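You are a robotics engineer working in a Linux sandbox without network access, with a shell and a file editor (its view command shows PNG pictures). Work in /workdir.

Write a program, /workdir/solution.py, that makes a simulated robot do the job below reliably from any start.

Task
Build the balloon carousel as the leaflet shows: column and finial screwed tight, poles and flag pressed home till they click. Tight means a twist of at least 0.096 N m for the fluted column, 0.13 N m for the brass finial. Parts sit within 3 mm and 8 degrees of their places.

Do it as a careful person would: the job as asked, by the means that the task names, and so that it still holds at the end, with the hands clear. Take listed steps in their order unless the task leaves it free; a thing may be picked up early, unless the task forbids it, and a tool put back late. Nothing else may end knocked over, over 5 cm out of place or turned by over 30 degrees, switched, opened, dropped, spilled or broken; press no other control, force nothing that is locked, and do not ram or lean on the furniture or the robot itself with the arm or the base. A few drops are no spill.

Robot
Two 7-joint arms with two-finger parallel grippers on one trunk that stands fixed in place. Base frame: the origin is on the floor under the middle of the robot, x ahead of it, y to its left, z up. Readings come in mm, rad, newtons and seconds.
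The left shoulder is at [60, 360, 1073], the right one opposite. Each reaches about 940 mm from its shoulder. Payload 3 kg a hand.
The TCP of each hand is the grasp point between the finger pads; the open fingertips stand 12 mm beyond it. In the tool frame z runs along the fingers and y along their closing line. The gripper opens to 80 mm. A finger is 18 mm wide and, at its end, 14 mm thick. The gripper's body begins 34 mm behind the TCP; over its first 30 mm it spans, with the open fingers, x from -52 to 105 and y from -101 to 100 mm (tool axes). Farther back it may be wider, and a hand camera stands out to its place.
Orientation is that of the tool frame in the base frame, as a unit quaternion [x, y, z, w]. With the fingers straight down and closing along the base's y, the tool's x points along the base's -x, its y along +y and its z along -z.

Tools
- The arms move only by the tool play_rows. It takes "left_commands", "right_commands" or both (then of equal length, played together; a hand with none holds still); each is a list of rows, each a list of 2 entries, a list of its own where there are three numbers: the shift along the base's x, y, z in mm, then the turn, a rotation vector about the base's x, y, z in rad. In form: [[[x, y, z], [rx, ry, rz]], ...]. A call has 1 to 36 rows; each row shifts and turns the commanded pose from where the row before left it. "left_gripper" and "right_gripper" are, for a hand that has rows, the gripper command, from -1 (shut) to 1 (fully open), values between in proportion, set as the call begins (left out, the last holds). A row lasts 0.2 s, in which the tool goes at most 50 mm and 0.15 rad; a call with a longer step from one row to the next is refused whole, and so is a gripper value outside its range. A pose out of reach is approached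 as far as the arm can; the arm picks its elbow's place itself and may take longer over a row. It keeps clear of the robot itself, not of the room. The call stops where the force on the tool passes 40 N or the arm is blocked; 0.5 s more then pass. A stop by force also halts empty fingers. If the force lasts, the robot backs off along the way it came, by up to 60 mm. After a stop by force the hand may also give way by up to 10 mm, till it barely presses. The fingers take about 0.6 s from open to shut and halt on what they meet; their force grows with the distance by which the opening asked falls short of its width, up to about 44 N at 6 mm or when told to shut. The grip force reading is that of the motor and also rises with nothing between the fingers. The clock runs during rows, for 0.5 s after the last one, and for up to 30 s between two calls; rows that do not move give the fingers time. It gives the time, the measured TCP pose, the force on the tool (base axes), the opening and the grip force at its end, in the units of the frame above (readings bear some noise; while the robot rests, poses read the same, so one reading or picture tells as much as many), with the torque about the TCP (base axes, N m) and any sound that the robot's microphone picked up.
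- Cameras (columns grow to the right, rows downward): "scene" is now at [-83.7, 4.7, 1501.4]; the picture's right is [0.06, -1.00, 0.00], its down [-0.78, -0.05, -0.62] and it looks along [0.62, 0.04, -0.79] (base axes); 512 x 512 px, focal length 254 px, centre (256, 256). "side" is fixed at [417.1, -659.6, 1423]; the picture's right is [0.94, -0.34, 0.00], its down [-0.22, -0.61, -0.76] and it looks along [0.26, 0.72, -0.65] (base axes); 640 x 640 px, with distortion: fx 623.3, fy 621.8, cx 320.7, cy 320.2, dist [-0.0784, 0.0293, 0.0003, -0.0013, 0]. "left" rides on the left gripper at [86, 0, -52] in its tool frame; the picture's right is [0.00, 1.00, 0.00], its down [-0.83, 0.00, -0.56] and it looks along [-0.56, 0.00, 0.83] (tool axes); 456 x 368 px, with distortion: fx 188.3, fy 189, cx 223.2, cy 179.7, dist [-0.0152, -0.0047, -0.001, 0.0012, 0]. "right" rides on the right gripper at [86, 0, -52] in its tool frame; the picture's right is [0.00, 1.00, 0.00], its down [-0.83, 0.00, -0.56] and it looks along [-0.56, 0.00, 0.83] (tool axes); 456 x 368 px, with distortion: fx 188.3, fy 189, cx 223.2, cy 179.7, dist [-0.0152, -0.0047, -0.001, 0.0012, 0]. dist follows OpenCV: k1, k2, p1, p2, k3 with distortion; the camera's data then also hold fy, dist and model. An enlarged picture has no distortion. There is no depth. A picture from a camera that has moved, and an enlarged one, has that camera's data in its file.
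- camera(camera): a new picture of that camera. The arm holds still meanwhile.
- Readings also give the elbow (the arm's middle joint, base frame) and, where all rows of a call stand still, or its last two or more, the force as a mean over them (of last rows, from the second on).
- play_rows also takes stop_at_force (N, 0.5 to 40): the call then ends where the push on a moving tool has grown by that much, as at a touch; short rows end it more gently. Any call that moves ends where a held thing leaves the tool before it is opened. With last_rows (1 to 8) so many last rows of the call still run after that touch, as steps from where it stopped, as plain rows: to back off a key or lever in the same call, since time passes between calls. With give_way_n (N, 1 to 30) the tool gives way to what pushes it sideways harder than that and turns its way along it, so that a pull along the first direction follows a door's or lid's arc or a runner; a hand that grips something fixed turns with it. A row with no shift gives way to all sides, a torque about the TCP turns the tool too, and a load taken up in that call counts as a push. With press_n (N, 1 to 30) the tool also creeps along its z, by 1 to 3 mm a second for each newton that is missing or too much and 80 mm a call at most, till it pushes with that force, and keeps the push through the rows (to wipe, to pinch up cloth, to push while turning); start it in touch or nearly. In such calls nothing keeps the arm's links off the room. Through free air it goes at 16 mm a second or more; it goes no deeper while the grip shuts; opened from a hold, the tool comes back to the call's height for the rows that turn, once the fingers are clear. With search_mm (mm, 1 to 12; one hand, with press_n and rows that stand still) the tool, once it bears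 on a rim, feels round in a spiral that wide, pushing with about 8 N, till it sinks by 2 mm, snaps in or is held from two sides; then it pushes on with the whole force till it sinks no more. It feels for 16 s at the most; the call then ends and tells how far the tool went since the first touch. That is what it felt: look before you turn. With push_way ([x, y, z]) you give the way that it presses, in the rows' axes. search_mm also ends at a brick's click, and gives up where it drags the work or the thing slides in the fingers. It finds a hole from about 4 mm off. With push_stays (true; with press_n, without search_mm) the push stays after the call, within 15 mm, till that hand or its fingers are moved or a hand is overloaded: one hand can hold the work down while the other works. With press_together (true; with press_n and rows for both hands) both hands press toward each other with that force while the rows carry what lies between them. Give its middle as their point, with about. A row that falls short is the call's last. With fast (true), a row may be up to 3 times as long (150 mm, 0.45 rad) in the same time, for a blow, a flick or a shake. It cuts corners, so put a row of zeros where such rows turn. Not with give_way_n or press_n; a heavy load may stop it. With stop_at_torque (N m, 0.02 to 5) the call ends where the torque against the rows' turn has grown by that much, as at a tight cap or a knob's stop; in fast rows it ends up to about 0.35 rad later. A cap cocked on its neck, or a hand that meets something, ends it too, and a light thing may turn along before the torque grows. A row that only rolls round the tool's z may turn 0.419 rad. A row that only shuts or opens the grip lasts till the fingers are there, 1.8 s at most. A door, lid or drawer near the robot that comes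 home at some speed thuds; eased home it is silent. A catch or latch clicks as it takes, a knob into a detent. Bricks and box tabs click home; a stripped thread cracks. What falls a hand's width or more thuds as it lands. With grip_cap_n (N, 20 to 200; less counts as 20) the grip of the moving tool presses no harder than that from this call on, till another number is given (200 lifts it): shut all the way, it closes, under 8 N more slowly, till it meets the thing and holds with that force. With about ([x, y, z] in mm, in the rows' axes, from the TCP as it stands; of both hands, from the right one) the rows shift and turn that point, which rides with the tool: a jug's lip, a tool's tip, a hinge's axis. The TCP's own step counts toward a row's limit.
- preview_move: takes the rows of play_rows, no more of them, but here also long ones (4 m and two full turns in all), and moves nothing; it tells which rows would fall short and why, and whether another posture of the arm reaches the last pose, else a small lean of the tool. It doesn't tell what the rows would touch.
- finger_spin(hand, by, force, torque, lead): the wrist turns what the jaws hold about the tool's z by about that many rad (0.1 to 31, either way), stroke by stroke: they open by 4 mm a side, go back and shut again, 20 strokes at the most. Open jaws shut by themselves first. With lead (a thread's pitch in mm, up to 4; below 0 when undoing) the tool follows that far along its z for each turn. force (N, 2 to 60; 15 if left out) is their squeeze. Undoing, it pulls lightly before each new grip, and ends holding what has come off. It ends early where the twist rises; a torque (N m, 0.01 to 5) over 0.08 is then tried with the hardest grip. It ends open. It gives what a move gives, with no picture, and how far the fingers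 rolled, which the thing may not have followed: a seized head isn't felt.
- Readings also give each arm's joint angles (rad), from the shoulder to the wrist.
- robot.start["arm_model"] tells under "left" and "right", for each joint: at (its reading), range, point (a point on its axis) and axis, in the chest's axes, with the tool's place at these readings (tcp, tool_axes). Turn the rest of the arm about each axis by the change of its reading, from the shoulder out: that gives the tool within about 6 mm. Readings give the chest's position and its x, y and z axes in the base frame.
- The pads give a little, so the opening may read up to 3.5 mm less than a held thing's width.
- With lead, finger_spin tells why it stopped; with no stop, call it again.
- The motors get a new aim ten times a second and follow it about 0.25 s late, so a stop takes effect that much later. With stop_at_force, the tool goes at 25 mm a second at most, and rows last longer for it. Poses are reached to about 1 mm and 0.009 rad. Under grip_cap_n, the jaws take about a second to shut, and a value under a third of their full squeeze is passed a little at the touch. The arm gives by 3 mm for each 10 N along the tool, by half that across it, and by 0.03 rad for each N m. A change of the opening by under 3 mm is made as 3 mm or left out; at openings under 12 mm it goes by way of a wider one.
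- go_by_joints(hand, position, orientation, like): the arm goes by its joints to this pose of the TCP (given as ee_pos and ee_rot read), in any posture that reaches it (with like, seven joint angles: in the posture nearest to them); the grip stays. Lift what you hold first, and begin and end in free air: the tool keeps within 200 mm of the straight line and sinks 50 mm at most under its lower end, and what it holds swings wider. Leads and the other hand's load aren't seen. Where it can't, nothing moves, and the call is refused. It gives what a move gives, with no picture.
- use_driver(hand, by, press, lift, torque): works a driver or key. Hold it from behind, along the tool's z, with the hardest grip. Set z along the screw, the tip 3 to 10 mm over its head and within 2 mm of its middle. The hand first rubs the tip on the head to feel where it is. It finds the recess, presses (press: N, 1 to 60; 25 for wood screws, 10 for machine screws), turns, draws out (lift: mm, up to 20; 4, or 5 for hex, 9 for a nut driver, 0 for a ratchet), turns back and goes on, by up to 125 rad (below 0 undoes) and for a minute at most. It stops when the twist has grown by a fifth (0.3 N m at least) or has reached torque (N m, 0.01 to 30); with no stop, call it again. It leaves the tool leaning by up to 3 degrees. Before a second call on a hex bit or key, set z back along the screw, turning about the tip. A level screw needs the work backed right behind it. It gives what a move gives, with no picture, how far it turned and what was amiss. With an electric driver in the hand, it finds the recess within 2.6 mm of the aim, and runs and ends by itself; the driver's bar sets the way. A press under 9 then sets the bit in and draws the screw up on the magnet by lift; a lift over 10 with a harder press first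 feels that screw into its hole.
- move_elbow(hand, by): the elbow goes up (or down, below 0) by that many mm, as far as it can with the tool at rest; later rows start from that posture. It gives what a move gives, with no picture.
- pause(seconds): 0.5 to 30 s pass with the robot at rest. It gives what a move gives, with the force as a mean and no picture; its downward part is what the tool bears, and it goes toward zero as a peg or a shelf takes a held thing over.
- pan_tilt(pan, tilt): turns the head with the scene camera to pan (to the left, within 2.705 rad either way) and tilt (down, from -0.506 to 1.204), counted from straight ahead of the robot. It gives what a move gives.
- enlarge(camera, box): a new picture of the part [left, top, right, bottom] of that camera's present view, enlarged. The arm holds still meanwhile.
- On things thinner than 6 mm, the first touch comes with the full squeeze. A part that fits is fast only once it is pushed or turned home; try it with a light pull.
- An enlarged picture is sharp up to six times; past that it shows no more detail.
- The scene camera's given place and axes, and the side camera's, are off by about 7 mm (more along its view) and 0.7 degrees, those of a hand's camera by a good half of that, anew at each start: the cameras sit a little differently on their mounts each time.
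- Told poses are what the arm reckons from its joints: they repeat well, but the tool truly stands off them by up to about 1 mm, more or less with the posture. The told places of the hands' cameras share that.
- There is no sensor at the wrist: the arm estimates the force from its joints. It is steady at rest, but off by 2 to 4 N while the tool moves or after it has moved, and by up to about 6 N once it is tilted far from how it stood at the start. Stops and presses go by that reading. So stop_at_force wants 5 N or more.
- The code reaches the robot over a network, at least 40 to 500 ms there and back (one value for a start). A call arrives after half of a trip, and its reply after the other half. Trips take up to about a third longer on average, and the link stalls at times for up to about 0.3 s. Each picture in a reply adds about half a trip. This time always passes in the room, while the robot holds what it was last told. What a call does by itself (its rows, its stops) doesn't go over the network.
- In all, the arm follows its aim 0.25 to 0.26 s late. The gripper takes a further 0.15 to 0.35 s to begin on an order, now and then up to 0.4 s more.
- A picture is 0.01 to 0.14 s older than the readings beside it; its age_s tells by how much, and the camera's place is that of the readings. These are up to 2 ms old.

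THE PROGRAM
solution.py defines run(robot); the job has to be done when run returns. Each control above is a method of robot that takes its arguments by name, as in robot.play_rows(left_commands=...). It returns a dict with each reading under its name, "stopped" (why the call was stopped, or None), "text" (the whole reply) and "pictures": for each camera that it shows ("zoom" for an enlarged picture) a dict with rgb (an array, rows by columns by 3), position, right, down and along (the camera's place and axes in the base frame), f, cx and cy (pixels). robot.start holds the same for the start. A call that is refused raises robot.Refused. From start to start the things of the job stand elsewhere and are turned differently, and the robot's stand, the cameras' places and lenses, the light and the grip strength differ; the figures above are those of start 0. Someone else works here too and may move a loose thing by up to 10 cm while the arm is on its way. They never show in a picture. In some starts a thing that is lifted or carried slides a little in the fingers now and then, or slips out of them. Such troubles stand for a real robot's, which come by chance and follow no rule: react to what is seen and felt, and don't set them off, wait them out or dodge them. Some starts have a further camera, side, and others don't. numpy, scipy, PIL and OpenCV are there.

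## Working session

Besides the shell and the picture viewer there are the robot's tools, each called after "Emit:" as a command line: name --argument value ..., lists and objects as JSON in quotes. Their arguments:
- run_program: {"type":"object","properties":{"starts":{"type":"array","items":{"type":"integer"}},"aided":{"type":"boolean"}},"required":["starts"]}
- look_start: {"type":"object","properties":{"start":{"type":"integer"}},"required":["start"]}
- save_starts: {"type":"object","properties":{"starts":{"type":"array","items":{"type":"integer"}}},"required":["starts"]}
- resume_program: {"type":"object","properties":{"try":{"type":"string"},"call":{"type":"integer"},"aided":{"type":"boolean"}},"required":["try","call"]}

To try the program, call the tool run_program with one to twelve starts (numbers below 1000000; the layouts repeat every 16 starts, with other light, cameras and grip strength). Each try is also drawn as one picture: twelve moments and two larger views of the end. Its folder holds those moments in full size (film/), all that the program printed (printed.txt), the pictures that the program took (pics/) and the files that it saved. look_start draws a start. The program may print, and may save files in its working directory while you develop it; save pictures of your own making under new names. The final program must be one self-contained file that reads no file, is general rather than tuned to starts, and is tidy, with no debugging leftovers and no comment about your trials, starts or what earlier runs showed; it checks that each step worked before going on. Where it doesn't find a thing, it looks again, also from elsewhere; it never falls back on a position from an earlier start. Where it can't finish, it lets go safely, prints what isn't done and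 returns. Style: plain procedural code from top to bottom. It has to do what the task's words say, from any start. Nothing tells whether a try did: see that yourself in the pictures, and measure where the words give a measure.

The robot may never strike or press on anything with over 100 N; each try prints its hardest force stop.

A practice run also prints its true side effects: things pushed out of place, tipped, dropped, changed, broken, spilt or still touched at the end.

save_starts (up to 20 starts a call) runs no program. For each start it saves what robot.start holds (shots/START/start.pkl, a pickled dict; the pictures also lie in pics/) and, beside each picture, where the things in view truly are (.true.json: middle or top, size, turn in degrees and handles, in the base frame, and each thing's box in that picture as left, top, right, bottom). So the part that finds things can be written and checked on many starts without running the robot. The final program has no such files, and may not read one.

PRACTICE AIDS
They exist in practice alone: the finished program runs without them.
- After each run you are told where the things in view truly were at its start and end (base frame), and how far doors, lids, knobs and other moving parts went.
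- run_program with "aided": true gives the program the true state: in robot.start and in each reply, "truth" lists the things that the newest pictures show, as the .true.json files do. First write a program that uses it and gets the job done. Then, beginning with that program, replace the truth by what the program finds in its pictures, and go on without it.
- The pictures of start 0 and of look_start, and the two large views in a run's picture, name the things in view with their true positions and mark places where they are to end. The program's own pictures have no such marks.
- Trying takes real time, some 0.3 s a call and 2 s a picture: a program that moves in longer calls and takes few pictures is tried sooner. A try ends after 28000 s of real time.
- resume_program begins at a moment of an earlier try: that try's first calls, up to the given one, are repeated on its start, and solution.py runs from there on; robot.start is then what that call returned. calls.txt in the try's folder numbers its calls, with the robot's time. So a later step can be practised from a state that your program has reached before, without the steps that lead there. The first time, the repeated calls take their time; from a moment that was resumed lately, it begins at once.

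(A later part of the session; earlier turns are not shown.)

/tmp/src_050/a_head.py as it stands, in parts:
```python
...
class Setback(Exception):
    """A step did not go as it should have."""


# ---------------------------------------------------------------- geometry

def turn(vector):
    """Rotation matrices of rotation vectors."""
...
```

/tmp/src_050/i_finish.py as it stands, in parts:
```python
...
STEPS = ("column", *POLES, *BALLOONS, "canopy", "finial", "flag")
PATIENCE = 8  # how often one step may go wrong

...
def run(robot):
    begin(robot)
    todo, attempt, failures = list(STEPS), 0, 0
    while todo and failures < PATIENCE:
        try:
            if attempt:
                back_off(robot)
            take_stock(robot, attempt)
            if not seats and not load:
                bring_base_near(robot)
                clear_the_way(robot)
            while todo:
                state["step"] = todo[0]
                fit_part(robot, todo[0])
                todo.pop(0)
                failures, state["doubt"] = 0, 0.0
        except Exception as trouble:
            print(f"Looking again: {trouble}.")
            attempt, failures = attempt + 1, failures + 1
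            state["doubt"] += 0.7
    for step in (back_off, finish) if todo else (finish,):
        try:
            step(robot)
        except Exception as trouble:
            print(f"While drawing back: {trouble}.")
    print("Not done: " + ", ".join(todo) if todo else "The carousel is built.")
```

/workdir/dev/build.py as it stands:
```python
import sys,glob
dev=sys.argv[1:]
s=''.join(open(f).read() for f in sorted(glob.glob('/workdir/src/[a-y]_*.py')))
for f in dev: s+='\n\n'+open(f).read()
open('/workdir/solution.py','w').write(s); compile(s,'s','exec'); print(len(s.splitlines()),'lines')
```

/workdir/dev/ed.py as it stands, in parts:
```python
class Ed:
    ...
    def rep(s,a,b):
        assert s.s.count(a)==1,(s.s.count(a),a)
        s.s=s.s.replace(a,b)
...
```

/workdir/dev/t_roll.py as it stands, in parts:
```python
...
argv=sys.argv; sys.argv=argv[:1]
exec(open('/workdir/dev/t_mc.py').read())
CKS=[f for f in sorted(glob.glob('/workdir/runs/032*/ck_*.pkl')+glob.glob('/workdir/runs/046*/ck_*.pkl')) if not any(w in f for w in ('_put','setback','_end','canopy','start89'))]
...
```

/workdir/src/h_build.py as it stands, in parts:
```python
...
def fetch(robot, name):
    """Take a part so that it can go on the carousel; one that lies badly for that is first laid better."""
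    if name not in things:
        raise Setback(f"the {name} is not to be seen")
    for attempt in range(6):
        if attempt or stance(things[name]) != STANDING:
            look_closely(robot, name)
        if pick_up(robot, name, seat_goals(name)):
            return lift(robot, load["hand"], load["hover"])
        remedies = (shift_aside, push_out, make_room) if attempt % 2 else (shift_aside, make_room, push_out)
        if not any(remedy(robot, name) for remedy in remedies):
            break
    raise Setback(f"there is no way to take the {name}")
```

View /tmp/v.png

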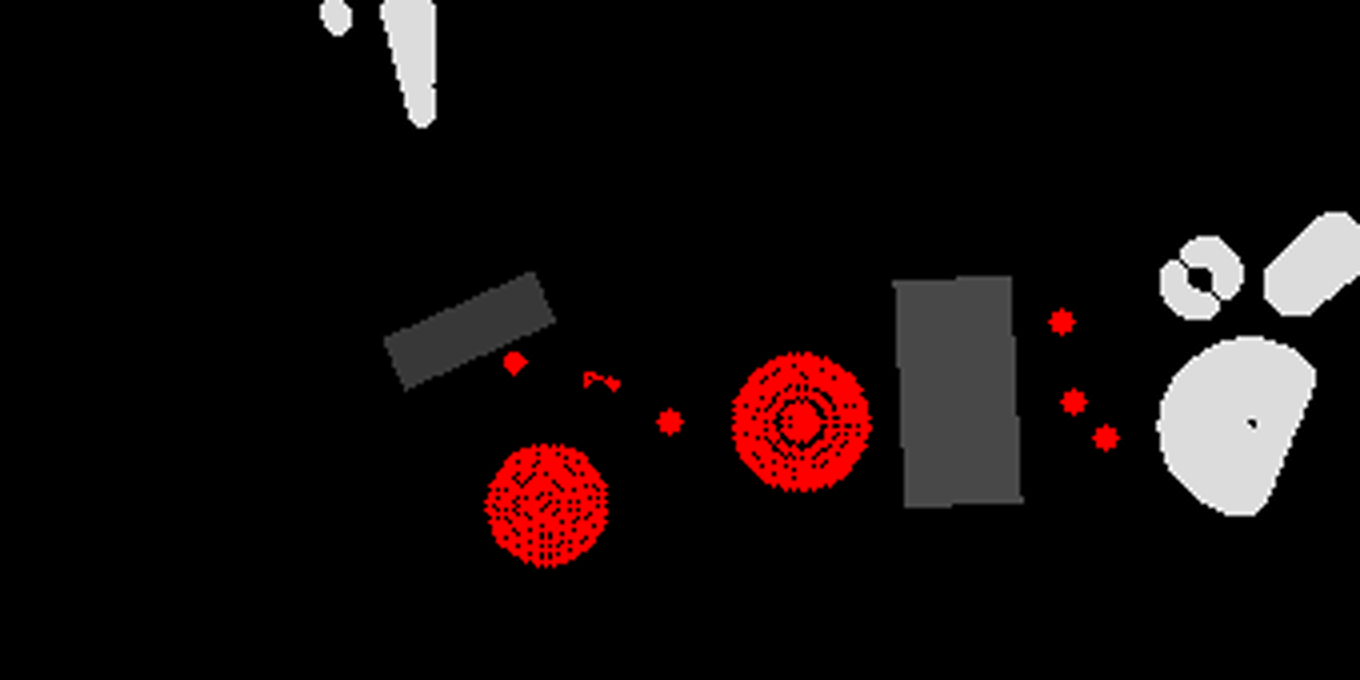

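```bash
cd /workdir; python3 - <<'E'
import sys; sys.path.insert(0,'/workdir/dev')
from ed import Ed
with Ed('src/a_head.py') as e:
    e.rep('''    """A step did not go as it should have."""
''','''    """A step did not go as it should have."""


class Missing(Setback):
    """A part was not found in a search of the whole table."""
''')
with Ed('src/h_build.py') as e:
    e.rep('''        raise Setback(f"the {name} is not to be seen")''','''        raise Missing(f"the {name} is not to be seen")''')
with Ed('src/i_finish.py') as e:
    e.rep('''PATIENCE = 8  # how often one step may go wrong''','''PATIENCE = 10  # how often one step may go wrong; a search that finds nothing counts thrice''')
    e.rep('''attempt + 1, failures + 1''','''attempt + 1, failures + (3 if isinstance(trouble, Missing) else 1)''')
E
grep -h -o 'real [0-9]* cpu [0-9]*' /dev/null; for b in 041 042 043 044 045 046 047 050; do echo -n "$b: "; cat runs/${b}_start*/printed.txt | grep -o 'real [0-9]*' | tr '\n' ' '; echo; done; python3 dev/build.py dev/x_trace.py; cp -r src /tmp/src_052
```

```text
041: 
042: 
043: 
044: 
045: 
046: real 1766 real 1850 real 1140 real 1416 real 1498 real 1832 real 1474 real 1576 real 1805 real 1628 real 1668 real 1608 
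047: 
050: real 1724 real 1441 real 1545 real 1681 real 1652 real 1883 real 2068 real 1563 real 1426 real 1746 real 1687 real 1843 
2408 lines
```

```bash
cd /workdir; echo "PATIENCE=10
_fetch=fetch
def fetch(robot,name):
    global PATIENCE
    if name not in things: PATIENCE=0
    return _fetch(robot,name)" > dev/x_short.py; python3 dev/build.py dev/x_trace.py dev/x_short.py
```

```text
2416 lines
```

Emit:
run_program --starts '[114,115,118,122,124,126,127,128,129,130,131,134]'

```text
start 114: the program ran to its end; ended at 1185 s after 626 calls; force stops 0; side effects: none; picture: runs/053_start114/film.png
truly, at the start (base frame, mm): carousel base middle [678.0, 9.0, 747.0], turned 118.0 degrees; little balloon middle [815.0, -121.0, 745.0], turned 113.0 degrees; little balloon middle [536.0, -207.0, 745.0], turned 134.0 degrees; little balloon middle [679.0, -248.0, 763.0], turned 145.0 degrees; little balloon middle [844.0, -50.0, 745.0], turned 89.0 degrees; striped canopy middle [656.0, 197.0, 739.0], turned 65.0 degrees; fluted column middle [824.0, 231.0, 803.0], turned -83.0 degrees; brass pole middle [623.0, -196.0, 788.0], turned -90.0 degrees; brass pole middle [683.0, -196.0, 788.0], turned -90.0 degrees; brass pole middle [743.0, -196.0, 788.0], turned -90.0 degrees; brass pole middle [803.0, -197.0, 788.0], turned -90.0 degrees; brass finial middle [793.0, 425.0, 734.0], turned 109.0 degrees; little flag middle [717.0, 398.0, 726.0], turned -82.0 degrees; carousel parts board middle [712.0, -228.0, 738.0], turned -90.0 degrees; peg board middle [817.0, 286.0, 732.0], turned -83.0 degrees
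truly, at the end (base frame, mm): carousel base middle [677.0, 10.0, 747.0], turned 94.0 degrees; little balloon middle [642.0, 41.0, 805.0], turned 119.0 degrees; little balloon middle [707.0, 45.0, 805.0], turned -80.0 degrees; little balloon middle [646.0, -25.0, 805.0], turned -33.0 degrees; little balloon middle [712.0, -19.0, 805.0], turned 139.0 degrees; striped canopy middle [677.0, 11.0, 873.0], turned 4.0 degrees; fluted column middle [677.0, 10.0, 832.0], turned -128.0 degrees; brass pole middle [642.0, 40.0, 812.0], turned -118.0 degrees; brass pole middle [712.0, -20.0, 812.0], turned -119.0 degrees; brass pole middle [707.0, 45.0, 812.0], turned -30.0 degrees; brass pole middle [647.0, -25.0, 812.0], turned 101.0 degrees; brass finial middle [677.0, 10.0, 906.0], turned 37.0 degrees; little flag middle [677.0, 4.0, 931.0], turned -87.0 degrees
Looking again: the balloon blue is not where it was.
The carousel is built.
real 1743 cpu 203

start 115: the program ran to its end; ended at 930 s after 556 calls; force stops 0; side effects: none; picture: runs/053_start115/film.png
truly, at the start (base frame, mm): carousel base middle [750.0, 111.0, 747.0], turned 179.0 degrees; little balloon middle [624.0, -252.0, 745.0], turned 59.0 degrees; little balloon middle [713.0, -77.0, 745.0], turned -9.0 degrees; little balloon middle [758.0, -21.0, 745.0], turned 64.0 degrees; little balloon middle [861.0, -41.0, 745.0], turned 84.0 degrees; striped canopy middle [635.0, 350.0, 739.0], turned -131.0 degrees; fluted column middle [794.0, 279.0, 803.0], turned -79.0 degrees; brass pole middle [615.0, -128.0, 788.0], turned -90.0 degrees; brass pole middle [675.0, -128.0, 788.0], turned -90.0 degrees; brass pole middle [735.0, -128.0, 788.0], turned -90.0 degrees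; brass pole middle [795.0, -128.0, 788.0], turned -90.0 degrees; brass finial middle [859.0, 237.0, 734.0], turned -145.0 degrees; little flag middle [849.0, 319.0, 725.0], turned -118.0 degrees; carousel parts board middle [705.0, -160.0, 738.0], turned -90.0 degrees; hat band middle [795.0, -380.0, 726.0], turned -90.0 degrees; straw hat brim middle [650.0, -430.0, 729.0], turned -78.0 degrees
truly, at the end (base frame, mm): carousel base middle [657.0, 76.0, 747.0], turned 155.0 degrees; little balloon middle [641.0, 119.0, 805.0], turned 56.0 degrees; little balloon middle [701.0, 91.0, 805.0], turned -89.0 degrees; little balloon middle [614.0, 61.0, 805.0], turned -124.0 degrees; little balloon middle [673.0, 33.0, 805.0], turned -154.0 degrees; striped canopy middle [657.0, 76.0, 873.0], turned 154.0 degrees; fluted column middle [657.0, 76.0, 832.0], turned -103.0 degrees; brass pole middle [642.0, 120.0, 812.0], turned 50.0 degrees; brass pole middle [701.0, 92.0, 812.0], turned -79.0 degrees; brass pole middle [673.0, 33.0, 812.0], turned -168.0 degrees; brass pole middle [614.0, 61.0, 812.0], turned 19.0 degrees; brass finial middle [657.0, 76.0, 906.0], turned 173.0 degrees; little flag middle [655.0, 70.0, 931.0], turned -110.0 degrees
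Looking again: there is no way to bring the balloon green to its place.
The carousel is built.
real 1356 cpu 74

start 118: the program ran to its end; ended at 929 s after 516 calls; force stops 0; side effects: none; picture: runs/053_start118/film.png
truly, at the start (base frame, mm): carousel base middle [650.0, 38.0, 747.0], turned 84.0 degrees; little balloon middle [611.0, -308.0, 745.0], turned 87.0 degrees; little balloon middle [789.0, -157.0, 745.0], turned 80.0 degrees; little balloon middle [711.0, -122.0, 745.0], turned -28.0 degrees; little balloon middle [620.0, -75.0, 745.0], turned 144.0 degrees; striped canopy middle [699.0, 271.0, 739.0], turned 91.0 degrees; fluted column middle [825.0, 133.0, 803.0], turned -91.0 degrees; brass pole middle [639.0, -222.0, 788.0], turned -81.0 degrees; brass pole middle [698.0, -212.0, 788.0], turned -81.0 degrees; brass pole middle [757.0, -203.0, 788.0], turned -81.0 degrees; brass pole middle [816.0, -193.0, 788.0], turned -81.0 degrees; brass finial middle [568.0, 240.0, 734.0], turned -88.0 degrees; little flag middle [795.0, 279.0, 725.0], turned -77.0 degrees; carousel parts board middle [733.0, -239.0, 738.0], turned -81.0 degrees; peg board middle [826.0, 188.0, 732.0], turned -91.0 degrees
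truly, at the end (base frame, mm): carousel base middle [650.0, 38.0, 747.0], turned 63.0 degrees; little balloon middle [607.0, 23.0, 805.0], turned 111.0 degrees; little balloon middle [635.0, 81.0, 805.0], turned 2.0 degrees; little balloon middle [664.0, -5.0, 805.0], turned 170.0 degrees; little balloon middle [694.0, 53.0, 805.0], turned 130.0 degrees; striped canopy middle [650.0, 39.0, 873.0], turned 64.0 degrees; fluted column middle [650.0, 38.0, 832.0], turned -129.0 degrees; brass pole middle [606.0, 23.0, 812.0], turned 37.0 degrees; brass pole middle [694.0, 52.0, 812.0], turned -82.0 degrees; brass pole middle [665.0, -6.0, 812.0], turned -151.0 degrees; brass pole middle [636.0, 81.0, 812.0], turned 59.0 degrees; brass finial middle [650.0, 38.0, 906.0], turned -155.0 degrees; little flag middle [656.0, 35.0, 931.0], turned -24.0 degrees
The carousel is built.
real 1365 cpu 78

start 122: the program ran to its end; ended at 1029 s after 523 calls; force stops 0; side effects: none; picture: runs/053_start122/film.png
truly, at the start (base frame, mm): carousel base middle [697.0, -72.0, 747.0], turned 73.0 degrees; little balloon middle [553.0, -365.0, 745.0], turned -106.0 degrees; little balloon middle [658.0, 49.0, 745.0], turned 71.0 degrees; little balloon middle [760.0, -343.0, 745.0], turned 105.0 degrees; little balloon middle [677.0, -354.0, 745.0], turned -112.0 degrees; striped canopy middle [575.0, 174.0, 739.0], turned -42.0 degrees; fluted column middle [771.0, 199.0, 803.0], turned -66.0 degrees; brass pole middle [594.0, -214.0, 788.0], turned -87.0 degrees; brass pole middle [654.0, -211.0, 788.0], turned -87.0 degrees; brass pole middle [714.0, -207.0, 788.0], turned -87.0 degrees; brass pole middle [774.0, -204.0, 788.0], turned -87.0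 degrees; brass finial middle [716.0, 205.0, 734.0], turned -23.0 degrees; little flag middle [696.0, 122.0, 725.0], turned 155.0 degrees; peg board middle [748.0, 249.0, 732.0], turned -66.0 degrees; carousel leaflet middle [963.0, 67.0, 853.0], turned -86.0 degrees; carousel parts board middle [686.0, -241.0, 738.0], turned -87.0 degrees
truly, at the end (base frame, mm): carousel base middle [658.0, -84.0, 747.0], turned 72.0 degrees; little balloon middle [616.0, -105.0, 805.0], turned -98.0 degrees; little balloon middle [637.0, -43.0, 805.0], turned 13.0 degrees; little balloon middle [678.0, -124.0, 805.0], turned -56.0 degrees; little balloon middle [698.0, -63.0, 805.0], turned -21.0 degrees; striped canopy middle [657.0, -83.0, 873.0], turned -108.0 degrees; fluted column middle [658.0, -84.0, 832.0], turned -95.0 degrees; brass pole middle [616.0, -104.0, 812.0], turned 23.0 degrees; brass pole middle [678.0, -125.0, 812.0], turned -159.0 degrees; brass pole middle [699.0, -63.0, 812.0], turned -56.0 degrees; brass pole middle [637.0, -43.0, 812.0], turned 46.0 degrees; brass finial middle [658.0, -84.0, 906.0], turned -72.0 degrees; little flag middle [664.0, -85.0, 931.0], turned -15.0 degrees
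The carousel is built.
real 1496 cpu 78

start 124: the program ran to its end; ended at 990 s after 505 calls; force stops 0; side effects: none; picture: runs/053_start124/film.png
truly, at the start (base frame, mm): carousel base middle [774.0, 94.0, 747.0], turned 61.0 degrees; little balloon middle [737.0, -281.0, 745.0], turned -122.0 degrees; little balloon middle [536.0, 128.0, 745.0], turned -23.0 degrees; little balloon middle [877.0, -226.0, 745.0], turned -54.0 degrees; little balloon middle [868.0, -163.0, 745.0], turned -112.0 degrees; striped canopy middle [638.0, 369.0, 739.0], turned 166.0 degrees; fluted column middle [790.0, 261.0, 803.0], turned -93.0 degrees; brass pole middle [615.0, -68.0, 788.0], turned -100.0 degrees; brass pole middle [674.0, -79.0, 788.0], turned -100.0 degrees; brass pole middle [733.0, -89.0, 788.0], turned -100.0 degrees; brass pole middle [792.0, -100.0, 788.0], turned -100.0 degrees; brass finial middle [851.0, 317.0, 734.0], turned -170.0 degrees; little flag middle [764.0, 444.0, 726.0], turned 37.0 degrees; carousel parts board middle [698.0, -115.0, 738.0], turned -100.0 degrees; straw hat brim middle [650.0, -430.0, 729.0], turned -78.0 degrees; hat band middle [795.0, -380.0, 726.0], turned -90.0 degrees
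truly, at the end (base frame, mm): carousel base middle [683.0, 42.0, 747.0], turned 38.0 degrees; little balloon middle [638.0, 48.0, 805.0], turned -82.0 degrees; little balloon middle [690.0, 87.0, 805.0], turned -112.0 degrees; little balloon middle [677.0, -3.0, 805.0], turned -22.0 degrees; little balloon middle [729.0, 36.0, 805.0], turned -9.0 degrees; striped canopy middle [683.0, 41.0, 873.0], turned 127.0 degrees; fluted column middle [683.0, 42.0, 832.0], turned -136.0 degrees; brass pole middle [677.0, -3.0, 812.0], turned -144.0 degrees; brass pole middle [729.0, 36.0, 812.0], turned -113.0 degrees; brass pole middle [689.0, 88.0, 812.0], turned -58.0 degrees; brass pole middle [638.0, 48.0, 812.0], turned 17.0 degrees; brass finial middle [683.0, 42.0, 906.0], turned 139.0 degrees; little flag middle [687.0, 37.0, 931.0], turned -56.0 degrees
The carousel is built.
real 1392 cpu 72

start 126: the program ran to its end; ended at 1316 s after 945 calls; force stops 0; side effects: none; picture: runs/053_start126/film.png
truly, at the start (base frame, mm): carousel base middle [660.0, 58.0, 747.0], turned -24.0 degrees; little balloon middle [571.0, -63.0, 745.0], turned 177.0 degrees; little balloon middle [554.0, -225.0, 745.0], turned -167.0 degrees; little balloon middle [653.0, -246.0, 745.0], turned -143.0 degrees; little balloon middle [828.0, 118.0, 745.0], turned 43.0 degrees; striped canopy middle [654.0, 367.0, 739.0], turned -57.0 degrees; fluted column middle [822.0, 273.0, 803.0], turned -89.0 degrees; brass pole middle [647.0, -122.0, 788.0], turned -88.0 degrees; brass pole middle [707.0, -119.0, 788.0], turned -88.0 degrees; brass pole middle [767.0, -116.0, 788.0], turned -88.0 degrees; brass pole middle [826.0, -114.0, 788.0], turned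 -88.0 degrees; brass finial middle [831.0, 426.0, 734.0], turned -57.0 degrees; little flag middle [625.0, 191.0, 725.0], turned -159.0 degrees; peg board middle [822.0, 328.0, 732.0], turned -89.0 degrees; carousel parts board middle [738.0, -150.0, 738.0], turned -88.0 degrees
truly, at the end (base frame, mm): carousel base middle [644.0, 63.0, 747.0], turned -35.0 degrees; little balloon middle [598.0, 55.0, 805.0], turned -158.0 degrees; little balloon middle [636.0, 108.0, 805.0], turned 124.0 degrees; little balloon middle [652.0, 18.0, 805.0], turned 72.0 degrees; little balloon middle [689.0, 71.0, 805.0], turned -74.0 degrees; striped canopy middle [644.0, 64.0, 873.0], turned -35.0 degrees; fluted column middle [644.0, 63.0, 832.0], turned -138.0 degrees; brass pole middle [652.0, 18.0, 812.0], turned -177.0 degrees; brass pole middle [689.0, 71.0, 812.0], turned -79.0 degrees; brass pole middle [636.0, 109.0, 812.0], turned 41.0 degrees; brass pole middle [599.0, 55.0, 812.0], turned -51.0 degrees; brass finial middle [644.0, 63.0, 906.0], turned 39.0 degrees; little flag middle [650.0, 60.0, 931.0], turned -33.0 degrees
Looking again: the column does not go in.
Looking again: the finial does not go in.
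Looking again: the finial does not go in.
The carousel is built.
real 2046 cpu 99

start 127: the program ran to its end; ended at 915 s after 523 calls; force stops 0; side effects: none; picture: runs/053_start127/film.png
truly, at the start (base frame, mm): carousel base middle [737.0, 60.0, 747.0], turned -91.0 degrees; little balloon middle [723.0, -245.0, 763.0], turned 106.0 degrees; little balloon middle [601.0, 53.0, 745.0], turned -98.0 degrees; little balloon middle [561.0, -50.0, 745.0], turned -59.0 degrees; little balloon middle [769.0, -64.0, 745.0], turned -40.0 degrees; striped canopy middle [605.0, 323.0, 739.0], turned -35.0 degrees; fluted column middle [759.0, 248.0, 803.0], turned -96.0 degrees; brass pole middle [655.0, -173.0, 788.0], turned -81.0 degrees; brass pole middle [714.0, -164.0, 788.0], turned -81.0 degrees; brass pole middle [773.0, -155.0, 788.0], turned -81.0 degrees; brass pole middle [833.0, -146.0, 788.0], turned -81.0 degrees; brass finial middle [779.0, 200.0, 734.0], turned 153.0 degrees; little flag middle [544.0, 183.0, 726.0], turned -164.0 degrees; carousel parts board middle [749.0, -191.0, 738.0], turned -81.0 degrees; straw hat brim middle [650.0, -480.0, 729.0], turned -78.0 degrees; hat band middle [795.0, -430.0, 726.0], turned -90.0 degrees
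truly, at the end (base frame, mm): carousel base middle [698.0, 16.0, 747.0], turned -100.0 degrees; little balloon middle [660.0, -10.0, 805.0], turned 132.0 degrees; little balloon middle [672.0, 53.0, 805.0], turned 36.0 degrees; little balloon middle [724.0, -22.0, 805.0], turned 103.0 degrees; little balloon middle [735.0, 42.0, 805.0], turned -143.0 degrees; striped canopy middle [698.0, 16.0, 873.0], turned -101.0 degrees; fluted column middle [698.0, 16.0, 832.0], turned -123.0 degrees; brass pole middle [671.0, 53.0, 812.0], turned 43.0 degrees; brass pole middle [735.0, 42.0, 812.0], turned -83.0 degrees; brass pole middle [724.0, -22.0, 812.0], turned -132.0 degrees; brass pole middle [660.0, -11.0, 812.0], turned 36.0 degrees; brass finial middle [698.0, 16.0, 906.0], turned 110.0 degrees; little flag middle [704.0, 14.0, 931.0], turned -13.0 degrees
The carousel is built.
real 1494 cpu 124

start 128: the program ran to its end; ended at 1451 s after 810 calls; force stops 0; side effects: none; picture: runs/053_start128/film.png
truly, at the start (base frame, mm): carousel base middle [713.0, -12.0, 747.0], turned -6.0 degrees; little balloon middle [729.0, -295.0, 745.0], turned -24.0 degrees; little balloon middle [895.0, -148.0, 745.0], turned 0.0 degrees; little balloon middle [621.0, -124.0, 745.0], turned 26.0 degrees; little balloon middle [665.0, -334.0, 745.0], turned 12.0 degrees; striped canopy middle [676.0, 194.0, 739.0], turned 123.0 degrees; fluted column middle [853.0, 217.0, 803.0], turned -90.0 degrees; brass pole middle [665.0, -178.0, 788.0], turned -90.0 degrees; brass pole middle [725.0, -178.0, 788.0], turned -90.0 degrees; brass pole middle [785.0, -178.0, 788.0], turned -90.0 degrees; brass pole middle [845.0, -178.0, 788.0], turned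 -90.0 degrees; brass finial middle [834.0, -14.0, 734.0], turned 165.0 degrees; little flag middle [810.0, 392.0, 726.0], turned 93.0 degrees; peg board middle [853.0, 272.0, 732.0], turned -90.0 degrees; carousel parts board middle [755.0, -210.0, 738.0], turned -90.0 degrees
truly, at the end (base frame, mm): carousel base middle [647.0, 31.0, 747.0], turned -49.0 degrees; little balloon middle [651.0, 77.0, 805.0], turned -49.0 degrees; little balloon middle [693.0, 28.0, 805.0], turned -52.0 degrees; little balloon middle [601.0, 34.0, 805.0], turned 28.0 degrees; little balloon middle [644.0, -14.0, 805.0], turned -58.0 degrees; striped canopy middle [647.0, 32.0, 873.0], turned 130.0 degrees; fluted column middle [647.0, 31.0, 832.0], turned -147.0 degrees; brass pole middle [601.0, 34.0, 812.0], turned 121.0 degrees; brass pole middle [693.0, 28.0, 812.0], turned -86.0 degrees; brass pole middle [650.0, 77.0, 812.0], turned -76.0 degrees; brass pole middle [644.0, -15.0, 812.0], turned -97.0 degrees; brass finial middle [647.0, 31.0, 906.0], turned 132.0 degrees; little flag middle [642.0, 27.0, 931.0], turned -138.0 degrees
Looking again: stopped (right hand): the held thing left the tool; the commanded pose is now the measured one.
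The carousel is built.
real 2141 cpu 275

start 129: the program ran to its end; ended at 993 s after 577 calls; force stops 0; side effects: none; picture: runs/053_start129/film.png
truly, at the start (base frame, mm): carousel base middle [808.0, 82.0, 747.0], turned -2.0 degrees; little balloon middle [863.0, -84.0, 745.0], turned -3.0 degrees; little balloon middle [537.0, -3.0, 745.0], turned 125.0 degrees; little balloon middle [636.0, -94.0, 745.0], turned -64.0 degrees; little balloon middle [837.0, -305.0, 745.0], turned 149.0 degrees; striped canopy middle [687.0, 260.0, 739.0], turned 2.0 degrees; fluted column middle [800.0, 215.0, 803.0], turned -90.0 degrees; brass pole middle [620.0, -163.0, 788.0], turned -90.0 degrees; brass pole middle [680.0, -163.0, 788.0], turned -90.0 degrees; brass pole middle [740.0, -162.0, 788.0], turned -90.0 degrees; brass pole middle [800.0, -162.0, 788.0], turned -90.0 degrees; brass finial middle [689.0, 103.0, 734.0], turned -54.0 degrees; little flag middle [849.0, 270.0, 726.0], turned -120.0 degrees; carousel parts board middle [710.0, -194.0, 738.0], turned -90.0 degrees; straw hat brim middle [650.0, -480.0, 729.0], turned -78.0 degrees; hat band middle [795.0, -430.0, 726.0], turned -90.0 degrees
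truly, at the end (base frame, mm): carousel base middle [668.0, 4.0, 747.0], turned -30.0 degrees; little balloon middle [655.0, 49.0, 805.0], turned -61.0 degrees; little balloon middle [712.0, 15.0, 805.0], turned 175.0 degrees; little balloon middle [623.0, -8.0, 805.0], turned 72.0 degrees; little balloon middle [680.0, -41.0, 805.0], turned -82.0 degrees; striped canopy middle [668.0, 5.0, 873.0], turned -30.0 degrees; fluted column middle [668.0, 4.0, 832.0], turned -137.0 degrees; brass pole middle [656.0, 48.0, 812.0], turned 44.0 degrees; brass pole middle [679.0, -41.0, 812.0], turned -127.0 degrees; brass pole middle [712.0, 15.0, 812.0], turned -148.0 degrees; brass pole middle [623.0, -8.0, 812.0], turned 26.0 degrees; brass finial middle [668.0, 4.0, 906.0], turned -128.0 degrees; little flag middle [664.0, -2.0, 931.0], turned -123.0 degrees
Looking again: stopped in row 5 (right hand): the held thing left the tool; the commanded pose is now the meas
The carousel is built.
real 1522 cpu 120

start 130: the program ran to its end; ended at 1253 s after 687 calls; force stops 0; side effects: none; picture: runs/053_start130/film.png
truly, at the start (base frame, mm): carousel base middle [678.0, 9.0, 747.0], turned 118.0 degrees; little balloon middle [815.0, -121.0, 745.0], turned 113.0 degrees; little balloon middle [536.0, -207.0, 745.0], turned 134.0 degrees; little balloon middle [679.0, -248.0, 763.0], turned 145.0 degrees; little balloon middle [844.0, -50.0, 745.0], turned 89.0 degrees; striped canopy middle [656.0, 197.0, 739.0], turned 65.0 degrees; fluted column middle [824.0, 231.0, 803.0], turned -83.0 degrees; brass pole middle [623.0, -196.0, 788.0], turned -90.0 degrees; brass pole middle [683.0, -196.0, 788.0], turned -90.0 degrees; brass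 pole middle [743.0, -196.0, 788.0], turned -90.0 degrees; brass pole middle [803.0, -197.0, 788.0], turned -90.0 degrees; brass finial middle [793.0, 425.0, 734.0], turned 109.0 degrees; little flag middle [717.0, 398.0, 726.0], turned -82.0 degrees; carousel parts board middle [712.0, -228.0, 738.0], turned -90.0 degrees; hat band middle [795.0, -430.0, 726.0], turned -90.0 degrees; straw hat brim middle [650.0, -480.0, 729.0], turned -78.0 degrees
truly, at the end (base frame, mm): carousel base middle [677.0, 25.0, 747.0], turned 97.0 degrees; little balloon middle [641.0, 53.0, 805.0], turned 96.0 degrees; little balloon middle [706.0, 61.0, 805.0], turned -126.0 degrees; little balloon middle [649.0, -10.0, 805.0], turned -29.0 degrees; little balloon middle [714.0, -3.0, 805.0], turned 179.0 degrees; striped canopy middle [678.0, 26.0, 873.0], turned 7.0 degrees; fluted column middle [677.0, 25.0, 832.0], turned -128.0 degrees; brass pole middle [649.0, -11.0, 812.0], turned 69.0 degrees; brass pole middle [714.0, -3.0, 812.0], turned -110.0 degrees; brass pole middle [706.0, 61.0, 812.0], turned -65.0 degrees; brass pole middle [641.0, 54.0, 812.0], turned -106.0 degrees; brass finial middle [677.0, 25.0, 906.0], turned 20.0 degrees; little flag middle [678.0, 19.0, 931.0], turned -85.0 degrees
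Looking again: there is no way to bring the balloon green to its place.
The carousel is built.
real 1899 cpu 160

start 131: the program ran to its end; ended at 926 s after 518 calls; force stops 0; side effects: none; picture: runs/053_start131/film.png
truly, at the start (base frame, mm): carousel base middle [751.0, 111.0, 747.0], turned 179.0 degrees; little balloon middle [624.0, -252.0, 745.0], turned 59.0 degrees; little balloon middle [713.0, -77.0, 745.0], turned -9.0 degrees; little balloon middle [758.0, -21.0, 745.0], turned 63.0 degrees; little balloon middle [861.0, -41.0, 745.0], turned 84.0 degrees; striped canopy middle [635.0, 349.0, 739.0], turned -131.0 degrees; fluted column middle [794.0, 279.0, 803.0], turned -79.0 degrees; brass pole middle [615.0, -128.0, 788.0], turned -90.0 degrees; brass pole middle [675.0, -128.0, 788.0], turned -90.0 degrees; brass pole middle [735.0, -128.0, 788.0], turned -90.0 degrees; brass pole middle [795.0, -128.0, 788.0], turned -90.0 degrees; brass finial middle [859.0, 237.0, 734.0], turned -145.0 degrees; little flag middle [849.0, 319.0, 725.0], turned -118.0 degrees; carousel parts board middle [705.0, -160.0, 738.0], turned -90.0 degrees; straw hat brim middle [650.0, -430.0, 729.0], turned -78.0 degrees
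truly, at the end (base frame, mm): carousel base middle [658.0, 70.0, 747.0], turned 161.0 degrees; little balloon middle [638.0, 112.0, 805.0], turned 61.0 degrees; little balloon middle [699.0, 90.0, 805.0], turned -83.0 degrees; little balloon middle [617.0, 50.0, 805.0], turned 81.0 degrees; little balloon middle [677.0, 29.0, 805.0], turned -180.0 degrees; striped canopy middle [658.0, 71.0, 873.0], turned 161.0 degrees; fluted column middle [658.0, 70.0, 832.0], turned -118.0 degrees; brass pole middle [638.0, 112.0, 812.0], turned 49.0 degrees; brass pole middle [699.0, 90.0, 812.0], turned -122.0 degrees; brass pole middle [678.0, 29.0, 812.0], turned -117.0 degrees; brass pole middle [616.0, 50.0, 812.0], turned 9.0 degrees; brass finial middle [658.0, 70.0, 906.0], turned 170.0 degrees; little flag middle [656.0, 64.0, 931.0], turned -106.0 degrees
The carousel is built.
real 1440 cpu 111

start 134: the program ran to its end; ended at 996 s after 634 calls; force stops 0; side effects: none; picture: runs/053_start134/film.png
truly, at the start (base frame, mm): carousel base middle [650.0, 38.0, 747.0], turned 84.0 degrees; little balloon middle [611.0, -308.0, 745.0], turned 87.0 degrees; little balloon middle [789.0, -157.0, 745.0], turned 80.0 degrees; little balloon middle [711.0, -122.0, 745.0], turned -28.0 degrees; little balloon middle [620.0, -75.0, 745.0], turned 144.0 degrees; striped canopy middle [699.0, 271.0, 739.0], turned 91.0 degrees; fluted column middle [825.0, 133.0, 803.0], turned -91.0 degrees; brass pole middle [639.0, -222.0, 788.0], turned -81.0 degrees; brass pole middle [698.0, -212.0, 788.0], turned -81.0 degrees; brass pole middle [757.0, -203.0, 788.0], turned -81.0 degrees; brass pole middle [816.0, -193.0, 788.0], turned -81.0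 degrees; brass finial middle [568.0, 240.0, 734.0], turned -88.0 degrees; little flag middle [795.0, 279.0, 725.0], turned -77.0 degrees; carousel parts board middle [733.0, -239.0, 738.0], turned -81.0 degrees; peg board middle [826.0, 188.0, 732.0], turned -91.0 degrees; hat band middle [795.0, -430.0, 726.0], turned -90.0 degrees
truly, at the end (base frame, mm): carousel base middle [651.0, 38.0, 747.0], turned 76.0 degrees; little balloon middle [691.0, 62.0, 805.0], turned 104.0 degrees; little balloon middle [675.0, -1.0, 805.0], turned -70.0 degrees; little balloon middle [627.0, 78.0, 805.0], turned 133.0 degrees; little balloon middle [612.0, 14.0, 805.0], turned -124.0 degrees; striped canopy middle [652.0, 38.0, 873.0], turned 76.0 degrees; fluted column middle [651.0, 38.0, 832.0], turned -117.0 degrees; brass pole middle [612.0, 14.0, 812.0], turned 31.0 degrees; brass pole middle [690.0, 62.0, 812.0], turned -70.0 degrees; brass pole middle [675.0, -1.0, 812.0], turned -160.0 degrees; brass pole middle [627.0, 78.0, 812.0], turned 61.0 degrees; brass finial middle [651.0, 38.0, 906.0], turned 127.0 degrees; little flag middle [645.0, 40.0, 931.0], turned 163.0 degrees
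Looking again: the finial is not where it was.
The carousel is built.
real 1506 cpu 97
```

```bash
cd /workdir; grep -n -A62 '>>>>>> Looking' runs/053_start114/trace.txt | grep -v '^[0-9]*-      [a-z]' | cut -c1-190 | head -60
```

```text
209:>>>>>> Looking again: the balloon blue is not where it was.
210-   560  295 back_off   -> None 
211-   591  325   base_turn [4] 3.14  -> -0.00 
212-   591  325  find_base [16]  -> None 
213-   591  325  search [16] canopy arr(353045, 3)  -> (<[655.5 197.  720.4] h110 t0.0>,0.74) 
214-   591  325  search [16] balloon blue arr(353045, 3)  -> (<[ 504.9 -174.9  725.9] h35 t64.3>,0.62) 
215-   591  325  search [16] balloon yellow arr(353045, 3)  -> (<[ 679.9 -248.6  738.4] h168 t0.0>,0.59) 
216-   591  325  search [16] balloon green arr(353045, 3)  -> (<[844.4 -51.1 719.8] h151 t0.0>,0.55) 
217-   591  325  search [16] finial arr(353045, 3)  -> (<[791.7 423.5 720.2] h168 t0.0>,0.68) 
218-   591  325  search [16] flag arr(353045, 3)  -> (<[733.1 407.4 729.8] h-82 t103.3>,0.60) 
219-   591  325 take_stock 1  -> None 
234-   612  332   locate [2] balloon blue  -> 7.40 <[ 505.4 -172.4  718.9] h25 t62.0>
235-   612  332  look_closely balloon blue  -> None 
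236-   629  340   locate [1] balloon blue  -> 2.56 <[ 504.1 -171.3  719.4] h36 t63.7>
237-   641  346   lower left 53.37  -> 3.17 z [ 531.  -153.   735.2] F [0.5, -2.4, 2.0] op 43.5 clicked False
238-   644  348  pick_up balloon blue {..}  -> True left w 28.0 slant -29 <[16.8 -0.1 32.4] h-180 t150.9>
239-   654  352   carry {..}  -> 68 
240-   654  353    fit_load {..} False  -> (<[707.4  46.7 887.3] h-143 t0.8>,0.78) 
241-   654  353    fit_load {..} True  -> (<[707.4  46.7 887.3] h-143 t0.8>,0.78) 
242-   654  353   look_at_load   -> None <[16.6 -0.4 32.6] h180 t151.4><[707.6  46.  886.4] h-143 t0.7>
243-   654  354     base_turn [1] 0.60  -> 0.00 
244-   654  354     fit [1] base <[677.6  10.3 720.4] h-38 t0.0> [1] [6] riders=[4] -> (<[677.7  10.6 720.9] h-39 t0.1>,0.79) 
245-   654  354    look_at_base left  -> True <[677.7  10.6 720.9] h-39 t0.0>
246-   654  355     fit [1] pole <[705.6  46.4 751.9] h81 t0.0> [1] [6] reaches=(1.50,1,0.60,0.40) -> (<[705.7  46.4 752.1] h81 t0.0>,0.90) 
247-   654  355    look_at_tip left pole 2  -> [705.71  46.48 874.13] 
248-   654  355   look_at_seat [ 0. 46. 60.]  -> [705.71  46.48 780.93] 
249-   667  360   lower left 68.79 6  -> 0.49 z [707.2  46.8 846. ] F [0.0, -1.6, 2.8] op 28.0 clicked False
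250-   670  362  put_on balloon blue  -> None 
251-   670  363     base_turn [1] 0.60  -> 0.00 
252-   670  363     fit [1] base <[677.7  10.6 720.4] h-39 t0.0> [1] [6] riders=[4] -> (<[677.7  10.7 720.8] h-38 t0.1>,0.78) 
253-   670  363    look_at_base left  -> True <[677.7  10.7 720.8] h-38 t0.0>
254-   670  364    fit [1] balloon <[706.5  46.5 781.3] h-143 t0.0> [1] [6] pivot=0 -> (<[707.   46.9 782.8] h-143 t0.8>,0.74) 
255-   670  364   gauge left balloon blue  -> True 
256-   670  364  inspect left balloon blue  -> None <[ 0. 46. 62.] h-105 t0.0>
257-   670  364 fit_part balloon blue  -> None 
258-   686  371   locate [1] balloon yellow  -> 2.10 <[ 678.5 -249.9  739.4] h168 t0.0>
259-   696  376   lower right 48.02  -> -0.58 z [ 678.4 -249.5  773.8] F [0.3, -1.6, -0.4] op 44.5 clicked False
260-   698  377  pick_up balloon yellow {..}  -> True right w 29.8 slant 0 <[ 0.  -0.  34.4] h27 t180.0>
261-   705  380   carry {..}  -> 9 
262-   705  381    fit_load {..} False  -> (<[649.9 -26.  888.9] h-8 t0.5>,0.73) 
263-   705  381   look_at_load   -> None <[ 0.6 -0.3 34.8] h27 t179.5><[649.3 -25.3 889.8] h-8 t0.5>
264-   705  382     base_turn [1] 0.60  -> 0.00 
265-   705  382     fit [1] base <[678.8   9.3 719.6] h-38 t0.0> [1] [6] riders=[4] -> (<[678.7   9.5 719.4] h-38 t0.1>,0.77) 
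266-   705  382    look_at_base right  -> True <[678.7   9.5 719.4] h-38 t0.0>
267-   705  383     fit [1] pole <[649.6 -26.5 750.4] h142 t0.0> [1] [6] reaches=(1.50,1,0.60,0.40) -> (<[649.6 -26.8 750.4] h142 t0.1>,0.96) 
268-   705  383    look_at_tip right pole 3  -> [649.47 -26.51 872.38] 
269-   705  383   look_at_seat [  0. -46.  60.]  -> [649.47 -26.51 779.35] 
270-   715  388   lower right 55.72 6  -> -1.08 z [650.  -26.3 855.1] F [0.2, -1.9, -0.3] op 29.8 clicked False
271-   718  390  put_on balloon yellow  -> None 
```

```bash
cd /workdir; grep -n 'lower\|look_at_load\|look_at_seat\|>>>>' runs/053_start126/trace.txt | cut -c1-170 | sed -n 1,60p
```

```text
35:   107   64   lower left 55.64  -> -0.36 z [820.8 273.5 849.7] F [0.3, 0.2, -0.4] op 18.5 clicked False
39:   113   69   look_at_load   -> None <[ -3.5   0.1 106.9] h116 t178.3><[663.3  58.1 798.4] h51 t1.7>
43:   113   70   look_at_seat [ 0.  0. 42.]  -> [659.36  59.12 761.83] 
45:   115   73   look_at_load   -> None <[ -3.6   0.  107.3] h116 t178.3><[659.1  58.9 789.7] h51 t0.1>
49:   115   74   look_at_seat [ 0.  0. 42.]  -> [659.36  59.19 761.68] 
50:   122   80   lower left 17.92 6  -> 14.12 z [657.9  59.4 881.7] F [0.9, -0.6, 0.5] op 4.9 clicked False
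52:   123   82   look_at_load   -> None <[ -6.7  -0.  107.4] h116 t176.8><[661.3  58.4 789.8] h51 t1.3>
56:   123   83   look_at_seat [ 0.  0. 42.]  -> [657.09  60.13 761.76] 
59:   127   88   look_at_load   -> None <[ -6.9  -0.  107.9] h116 t177.2><[657.6  59.7 789.3] h51 t0.1>
63:   127   89   look_at_seat [ 0.  0. 42.]  -> [656.88  60.26 761.77] 
64:   134   95   lower left 21.60 6  -> 21.50 z [657.4  59.5 889.9] F [-0.1, -0.4, 0.1] op 4.9 clicked False
67:   135   97   look_at_load   -> None <[ -3.6   0.3 108.4] h116 t179.0><[657.   60.4 789.5] h51 t0.9>
71:   135   98   look_at_seat [ 0.  0. 42.]  -> [657.04  60.24 761.64] 
72:   139  101   lower left 17.53 6  -> 12.93 z [656.2  60.3 881.5] F [-1.7, 1.1, 0.9] op 4.9 clicked False
74:   140  103   look_at_load   -> None <[ -3.9   0.3 108.4] h116 t178.8><[659.2  59.3 789.2] h51 t0.2>
78:   140  104   look_at_seat [ 0.  0. 42.]  -> [655.4   61.26 761.8 ] 
80:   144  109   look_at_load   -> None <[ -3.9   0.1 108.4] h116 t178.8><[655.7  60.4 790.5] h51 t0.2>
84:   144  110   look_at_seat [ 0.  0. 42.]  -> [655.16  61.3  761.87] 
85:   150  116   lower left 20.80 6  -> 20.70 z [651.8  62.  889.5] F [0.7, 0.7, -0.6] op 4.9 clicked False
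87:   151  118   look_at_load   -> None <[ -3.6   0.3 108.4] h116 t179.0><[654.9  61.6 789.6] h51 t1.0>
91:   151  119   look_at_seat [ 0.  0. 42.]  -> [655.23  61.08 761.87] 
92:   155  122   lower left 18.04 6  -> 13.14 z [655.4  60.7 881.9] F [-1.6, 1.5, -0.2] op 4.9 clicked False
94:   156  124   look_at_load   -> None <[ -4.2  -0.2 108.1] h116 t178.7><[659.6  60.3 790.5] h51 t0.3>
98:   156  125   look_at_seat [ 0.  0. 42.]  -> [654.87  61.34 761.8 ] 
100:   160  130   look_at_load   -> None <[ -4.1  -0.1 108.2] h116 t178.8><[655.1  61.5 789.5] h51 t0.3>
104:   160  131   look_at_seat [ 0.  0. 42.]  -> [654.66  61.22 761.74] 
105:   167  137   lower left 20.94 6  -> 21.14 z [652.9  62.6 889.6] F [0.8, 0.6, 0.0] op 4.9 clicked False
107:   168  139   look_at_load   -> None <[ -3.1   0.2 108.5] h116 t179.3><[655.6  62.7 788.6] h51 t0.4>
111:   168  140   look_at_seat [ 0.  0. 42.]  -> [655.13  61.3  761.95] 
112:   174  146   lower left 18.27 6  -> 12.47 z [653.8  61.2 881.4] F [2.2, 2.2, 0.9] op 4.9 clicked False
114:   176  148   look_at_load   -> None <[ -5.3   0.1 108.1] h116 t178.3><[655.2  58.7 789.8] h51 t1.0>
118:   176  149   look_at_seat [ 0.  0. 42.]  -> [651.18  58.82 761.79] 
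120:   180  154   look_at_load   -> None <[ -5.3   0.  108.2] h116 t178.3><[651.7  59.2 790.4] h51 t0.1>
124:   180  155   look_at_seat [ 0.  0. 42.]  -> [651.06  58.61 761.8 ] 
125:   186  161   lower left 20.60 6  -> 20.60 z [646.4  59.  889.2] F [1.2, 0.6, 1.0] op 4.9 clicked False
128:>>>>>> Looking again: the column does not go in.
149:   213  186   look_at_load   -> None <[ -5.   -0.1 108.3] h116 t178.5><[651.1  58.2 790.1] h22 t0.4>
153:   213  187   look_at_seat [ 0.  0. 42.]  -> [650.99  58.35 761.83] 
154:   220  193   lower left 20.50 6  -> 20.50 z [650.8  58.  889.2] F [0.3, 1.5, 0.7] op 4.9 clicked False
156:   220  195   look_at_load   -> None <[ -0.9  -0.1 108.4] h116 t179.4><[650.9  59.1 789.4] h22 t1.4>
160:   220  196   look_at_seat [ 0.  0. 42.]  -> [651.16  58.64 761.75] 
161:   227  202   lower left 20.33 6  -> 20.43 z [648.   59.1 889.1] F [1.3, -0.4, 0.3] op 4.9 clicked False
163:   228  204   look_at_load   -> None <[  1.    0.2 108.3] h116 t178.6><[647.2  60.1 789.7] h22 t1.1>
167:   228  205   look_at_seat [ 0.  0. 42.]  -> [650.97  58.39 761.9 ] 
169:   230  207   look_at_load   -> None <[  1.    0.1 108.3] h116 t178.6><[651.   58.1 789.6] h22 t0.1>
173:   230  208   look_at_seat [ 0.  0. 42.]  -> [651.23  58.4  761.82] 
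174:   236  214   lower left 16.94 6  -> 12.24 z [650.6  59.3 880.8] F [-0.1, 1.1, 0.2] op 4.9 clicked False
176:   237  216   look_at_load   -> None <[  0.   -0.4 108.2] h116 t178.9><[651.4  56.8 789.6] h22 t0.5>
180:   237  217   look_at_seat [ 0.  0. 42.]  -> [648.4   60.51 761.99] 
182:   241  222   look_at_load   -> None <[  0.2  -0.2 108.4] h116 t178.9><[647.9  60.8 789.9] h22 t0.1>
186:   241  223   look_at_seat [ 0.  0. 42.]  -> [648.32  60.34 761.8 ] 
187:   248  229   lower left 20.25 6  -> 20.25 z [645.9  62.7 888.9] F [0.5, 0.9, 0.4] op 4.9 clicked False
189:   249  231   look_at_load   -> None <[ -0.3  -0.4 111.5] h116 t179.1><[648.8  61.  786.1] h22 t1.1>
193:   249  232   look_at_seat [ 0.  0. 42.]  -> [648.29  60.49 761.63] 
194:   256  238   lower left 17.16 6  -> 9.36 z [648.5  59.8 881. ] F [-1.3, 1.7, -0.3] op 4.9 clicked False
196:   256  239   look_at_load   -> None <[ -1.3  -0.5 111.6] h116 t179.5><[651.4  57.7 769.5] h22 t0.8>
211:   272  253   lower left 59.70  -> -0.50 z [648.   60.2 871.8] F [0.3, 0.6, 0.6] op 38.0 clicked False
226:   395  287   lower right 44.53  -> -0.37 z [ 707.5 -118.5  835.6] F [3.0, -1.8, 1.5] op 18.3 clicked False
230:   400  292   look_at_load   -> None <[ -0.1  -0.1 109.7] h-137 t179.9><[693.5  69.2 778.5] h-4 t0.2>
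234:   400  293   look_at_seat [  0. -46.  31.]  -> [695.1   68.84 750.11] 
```

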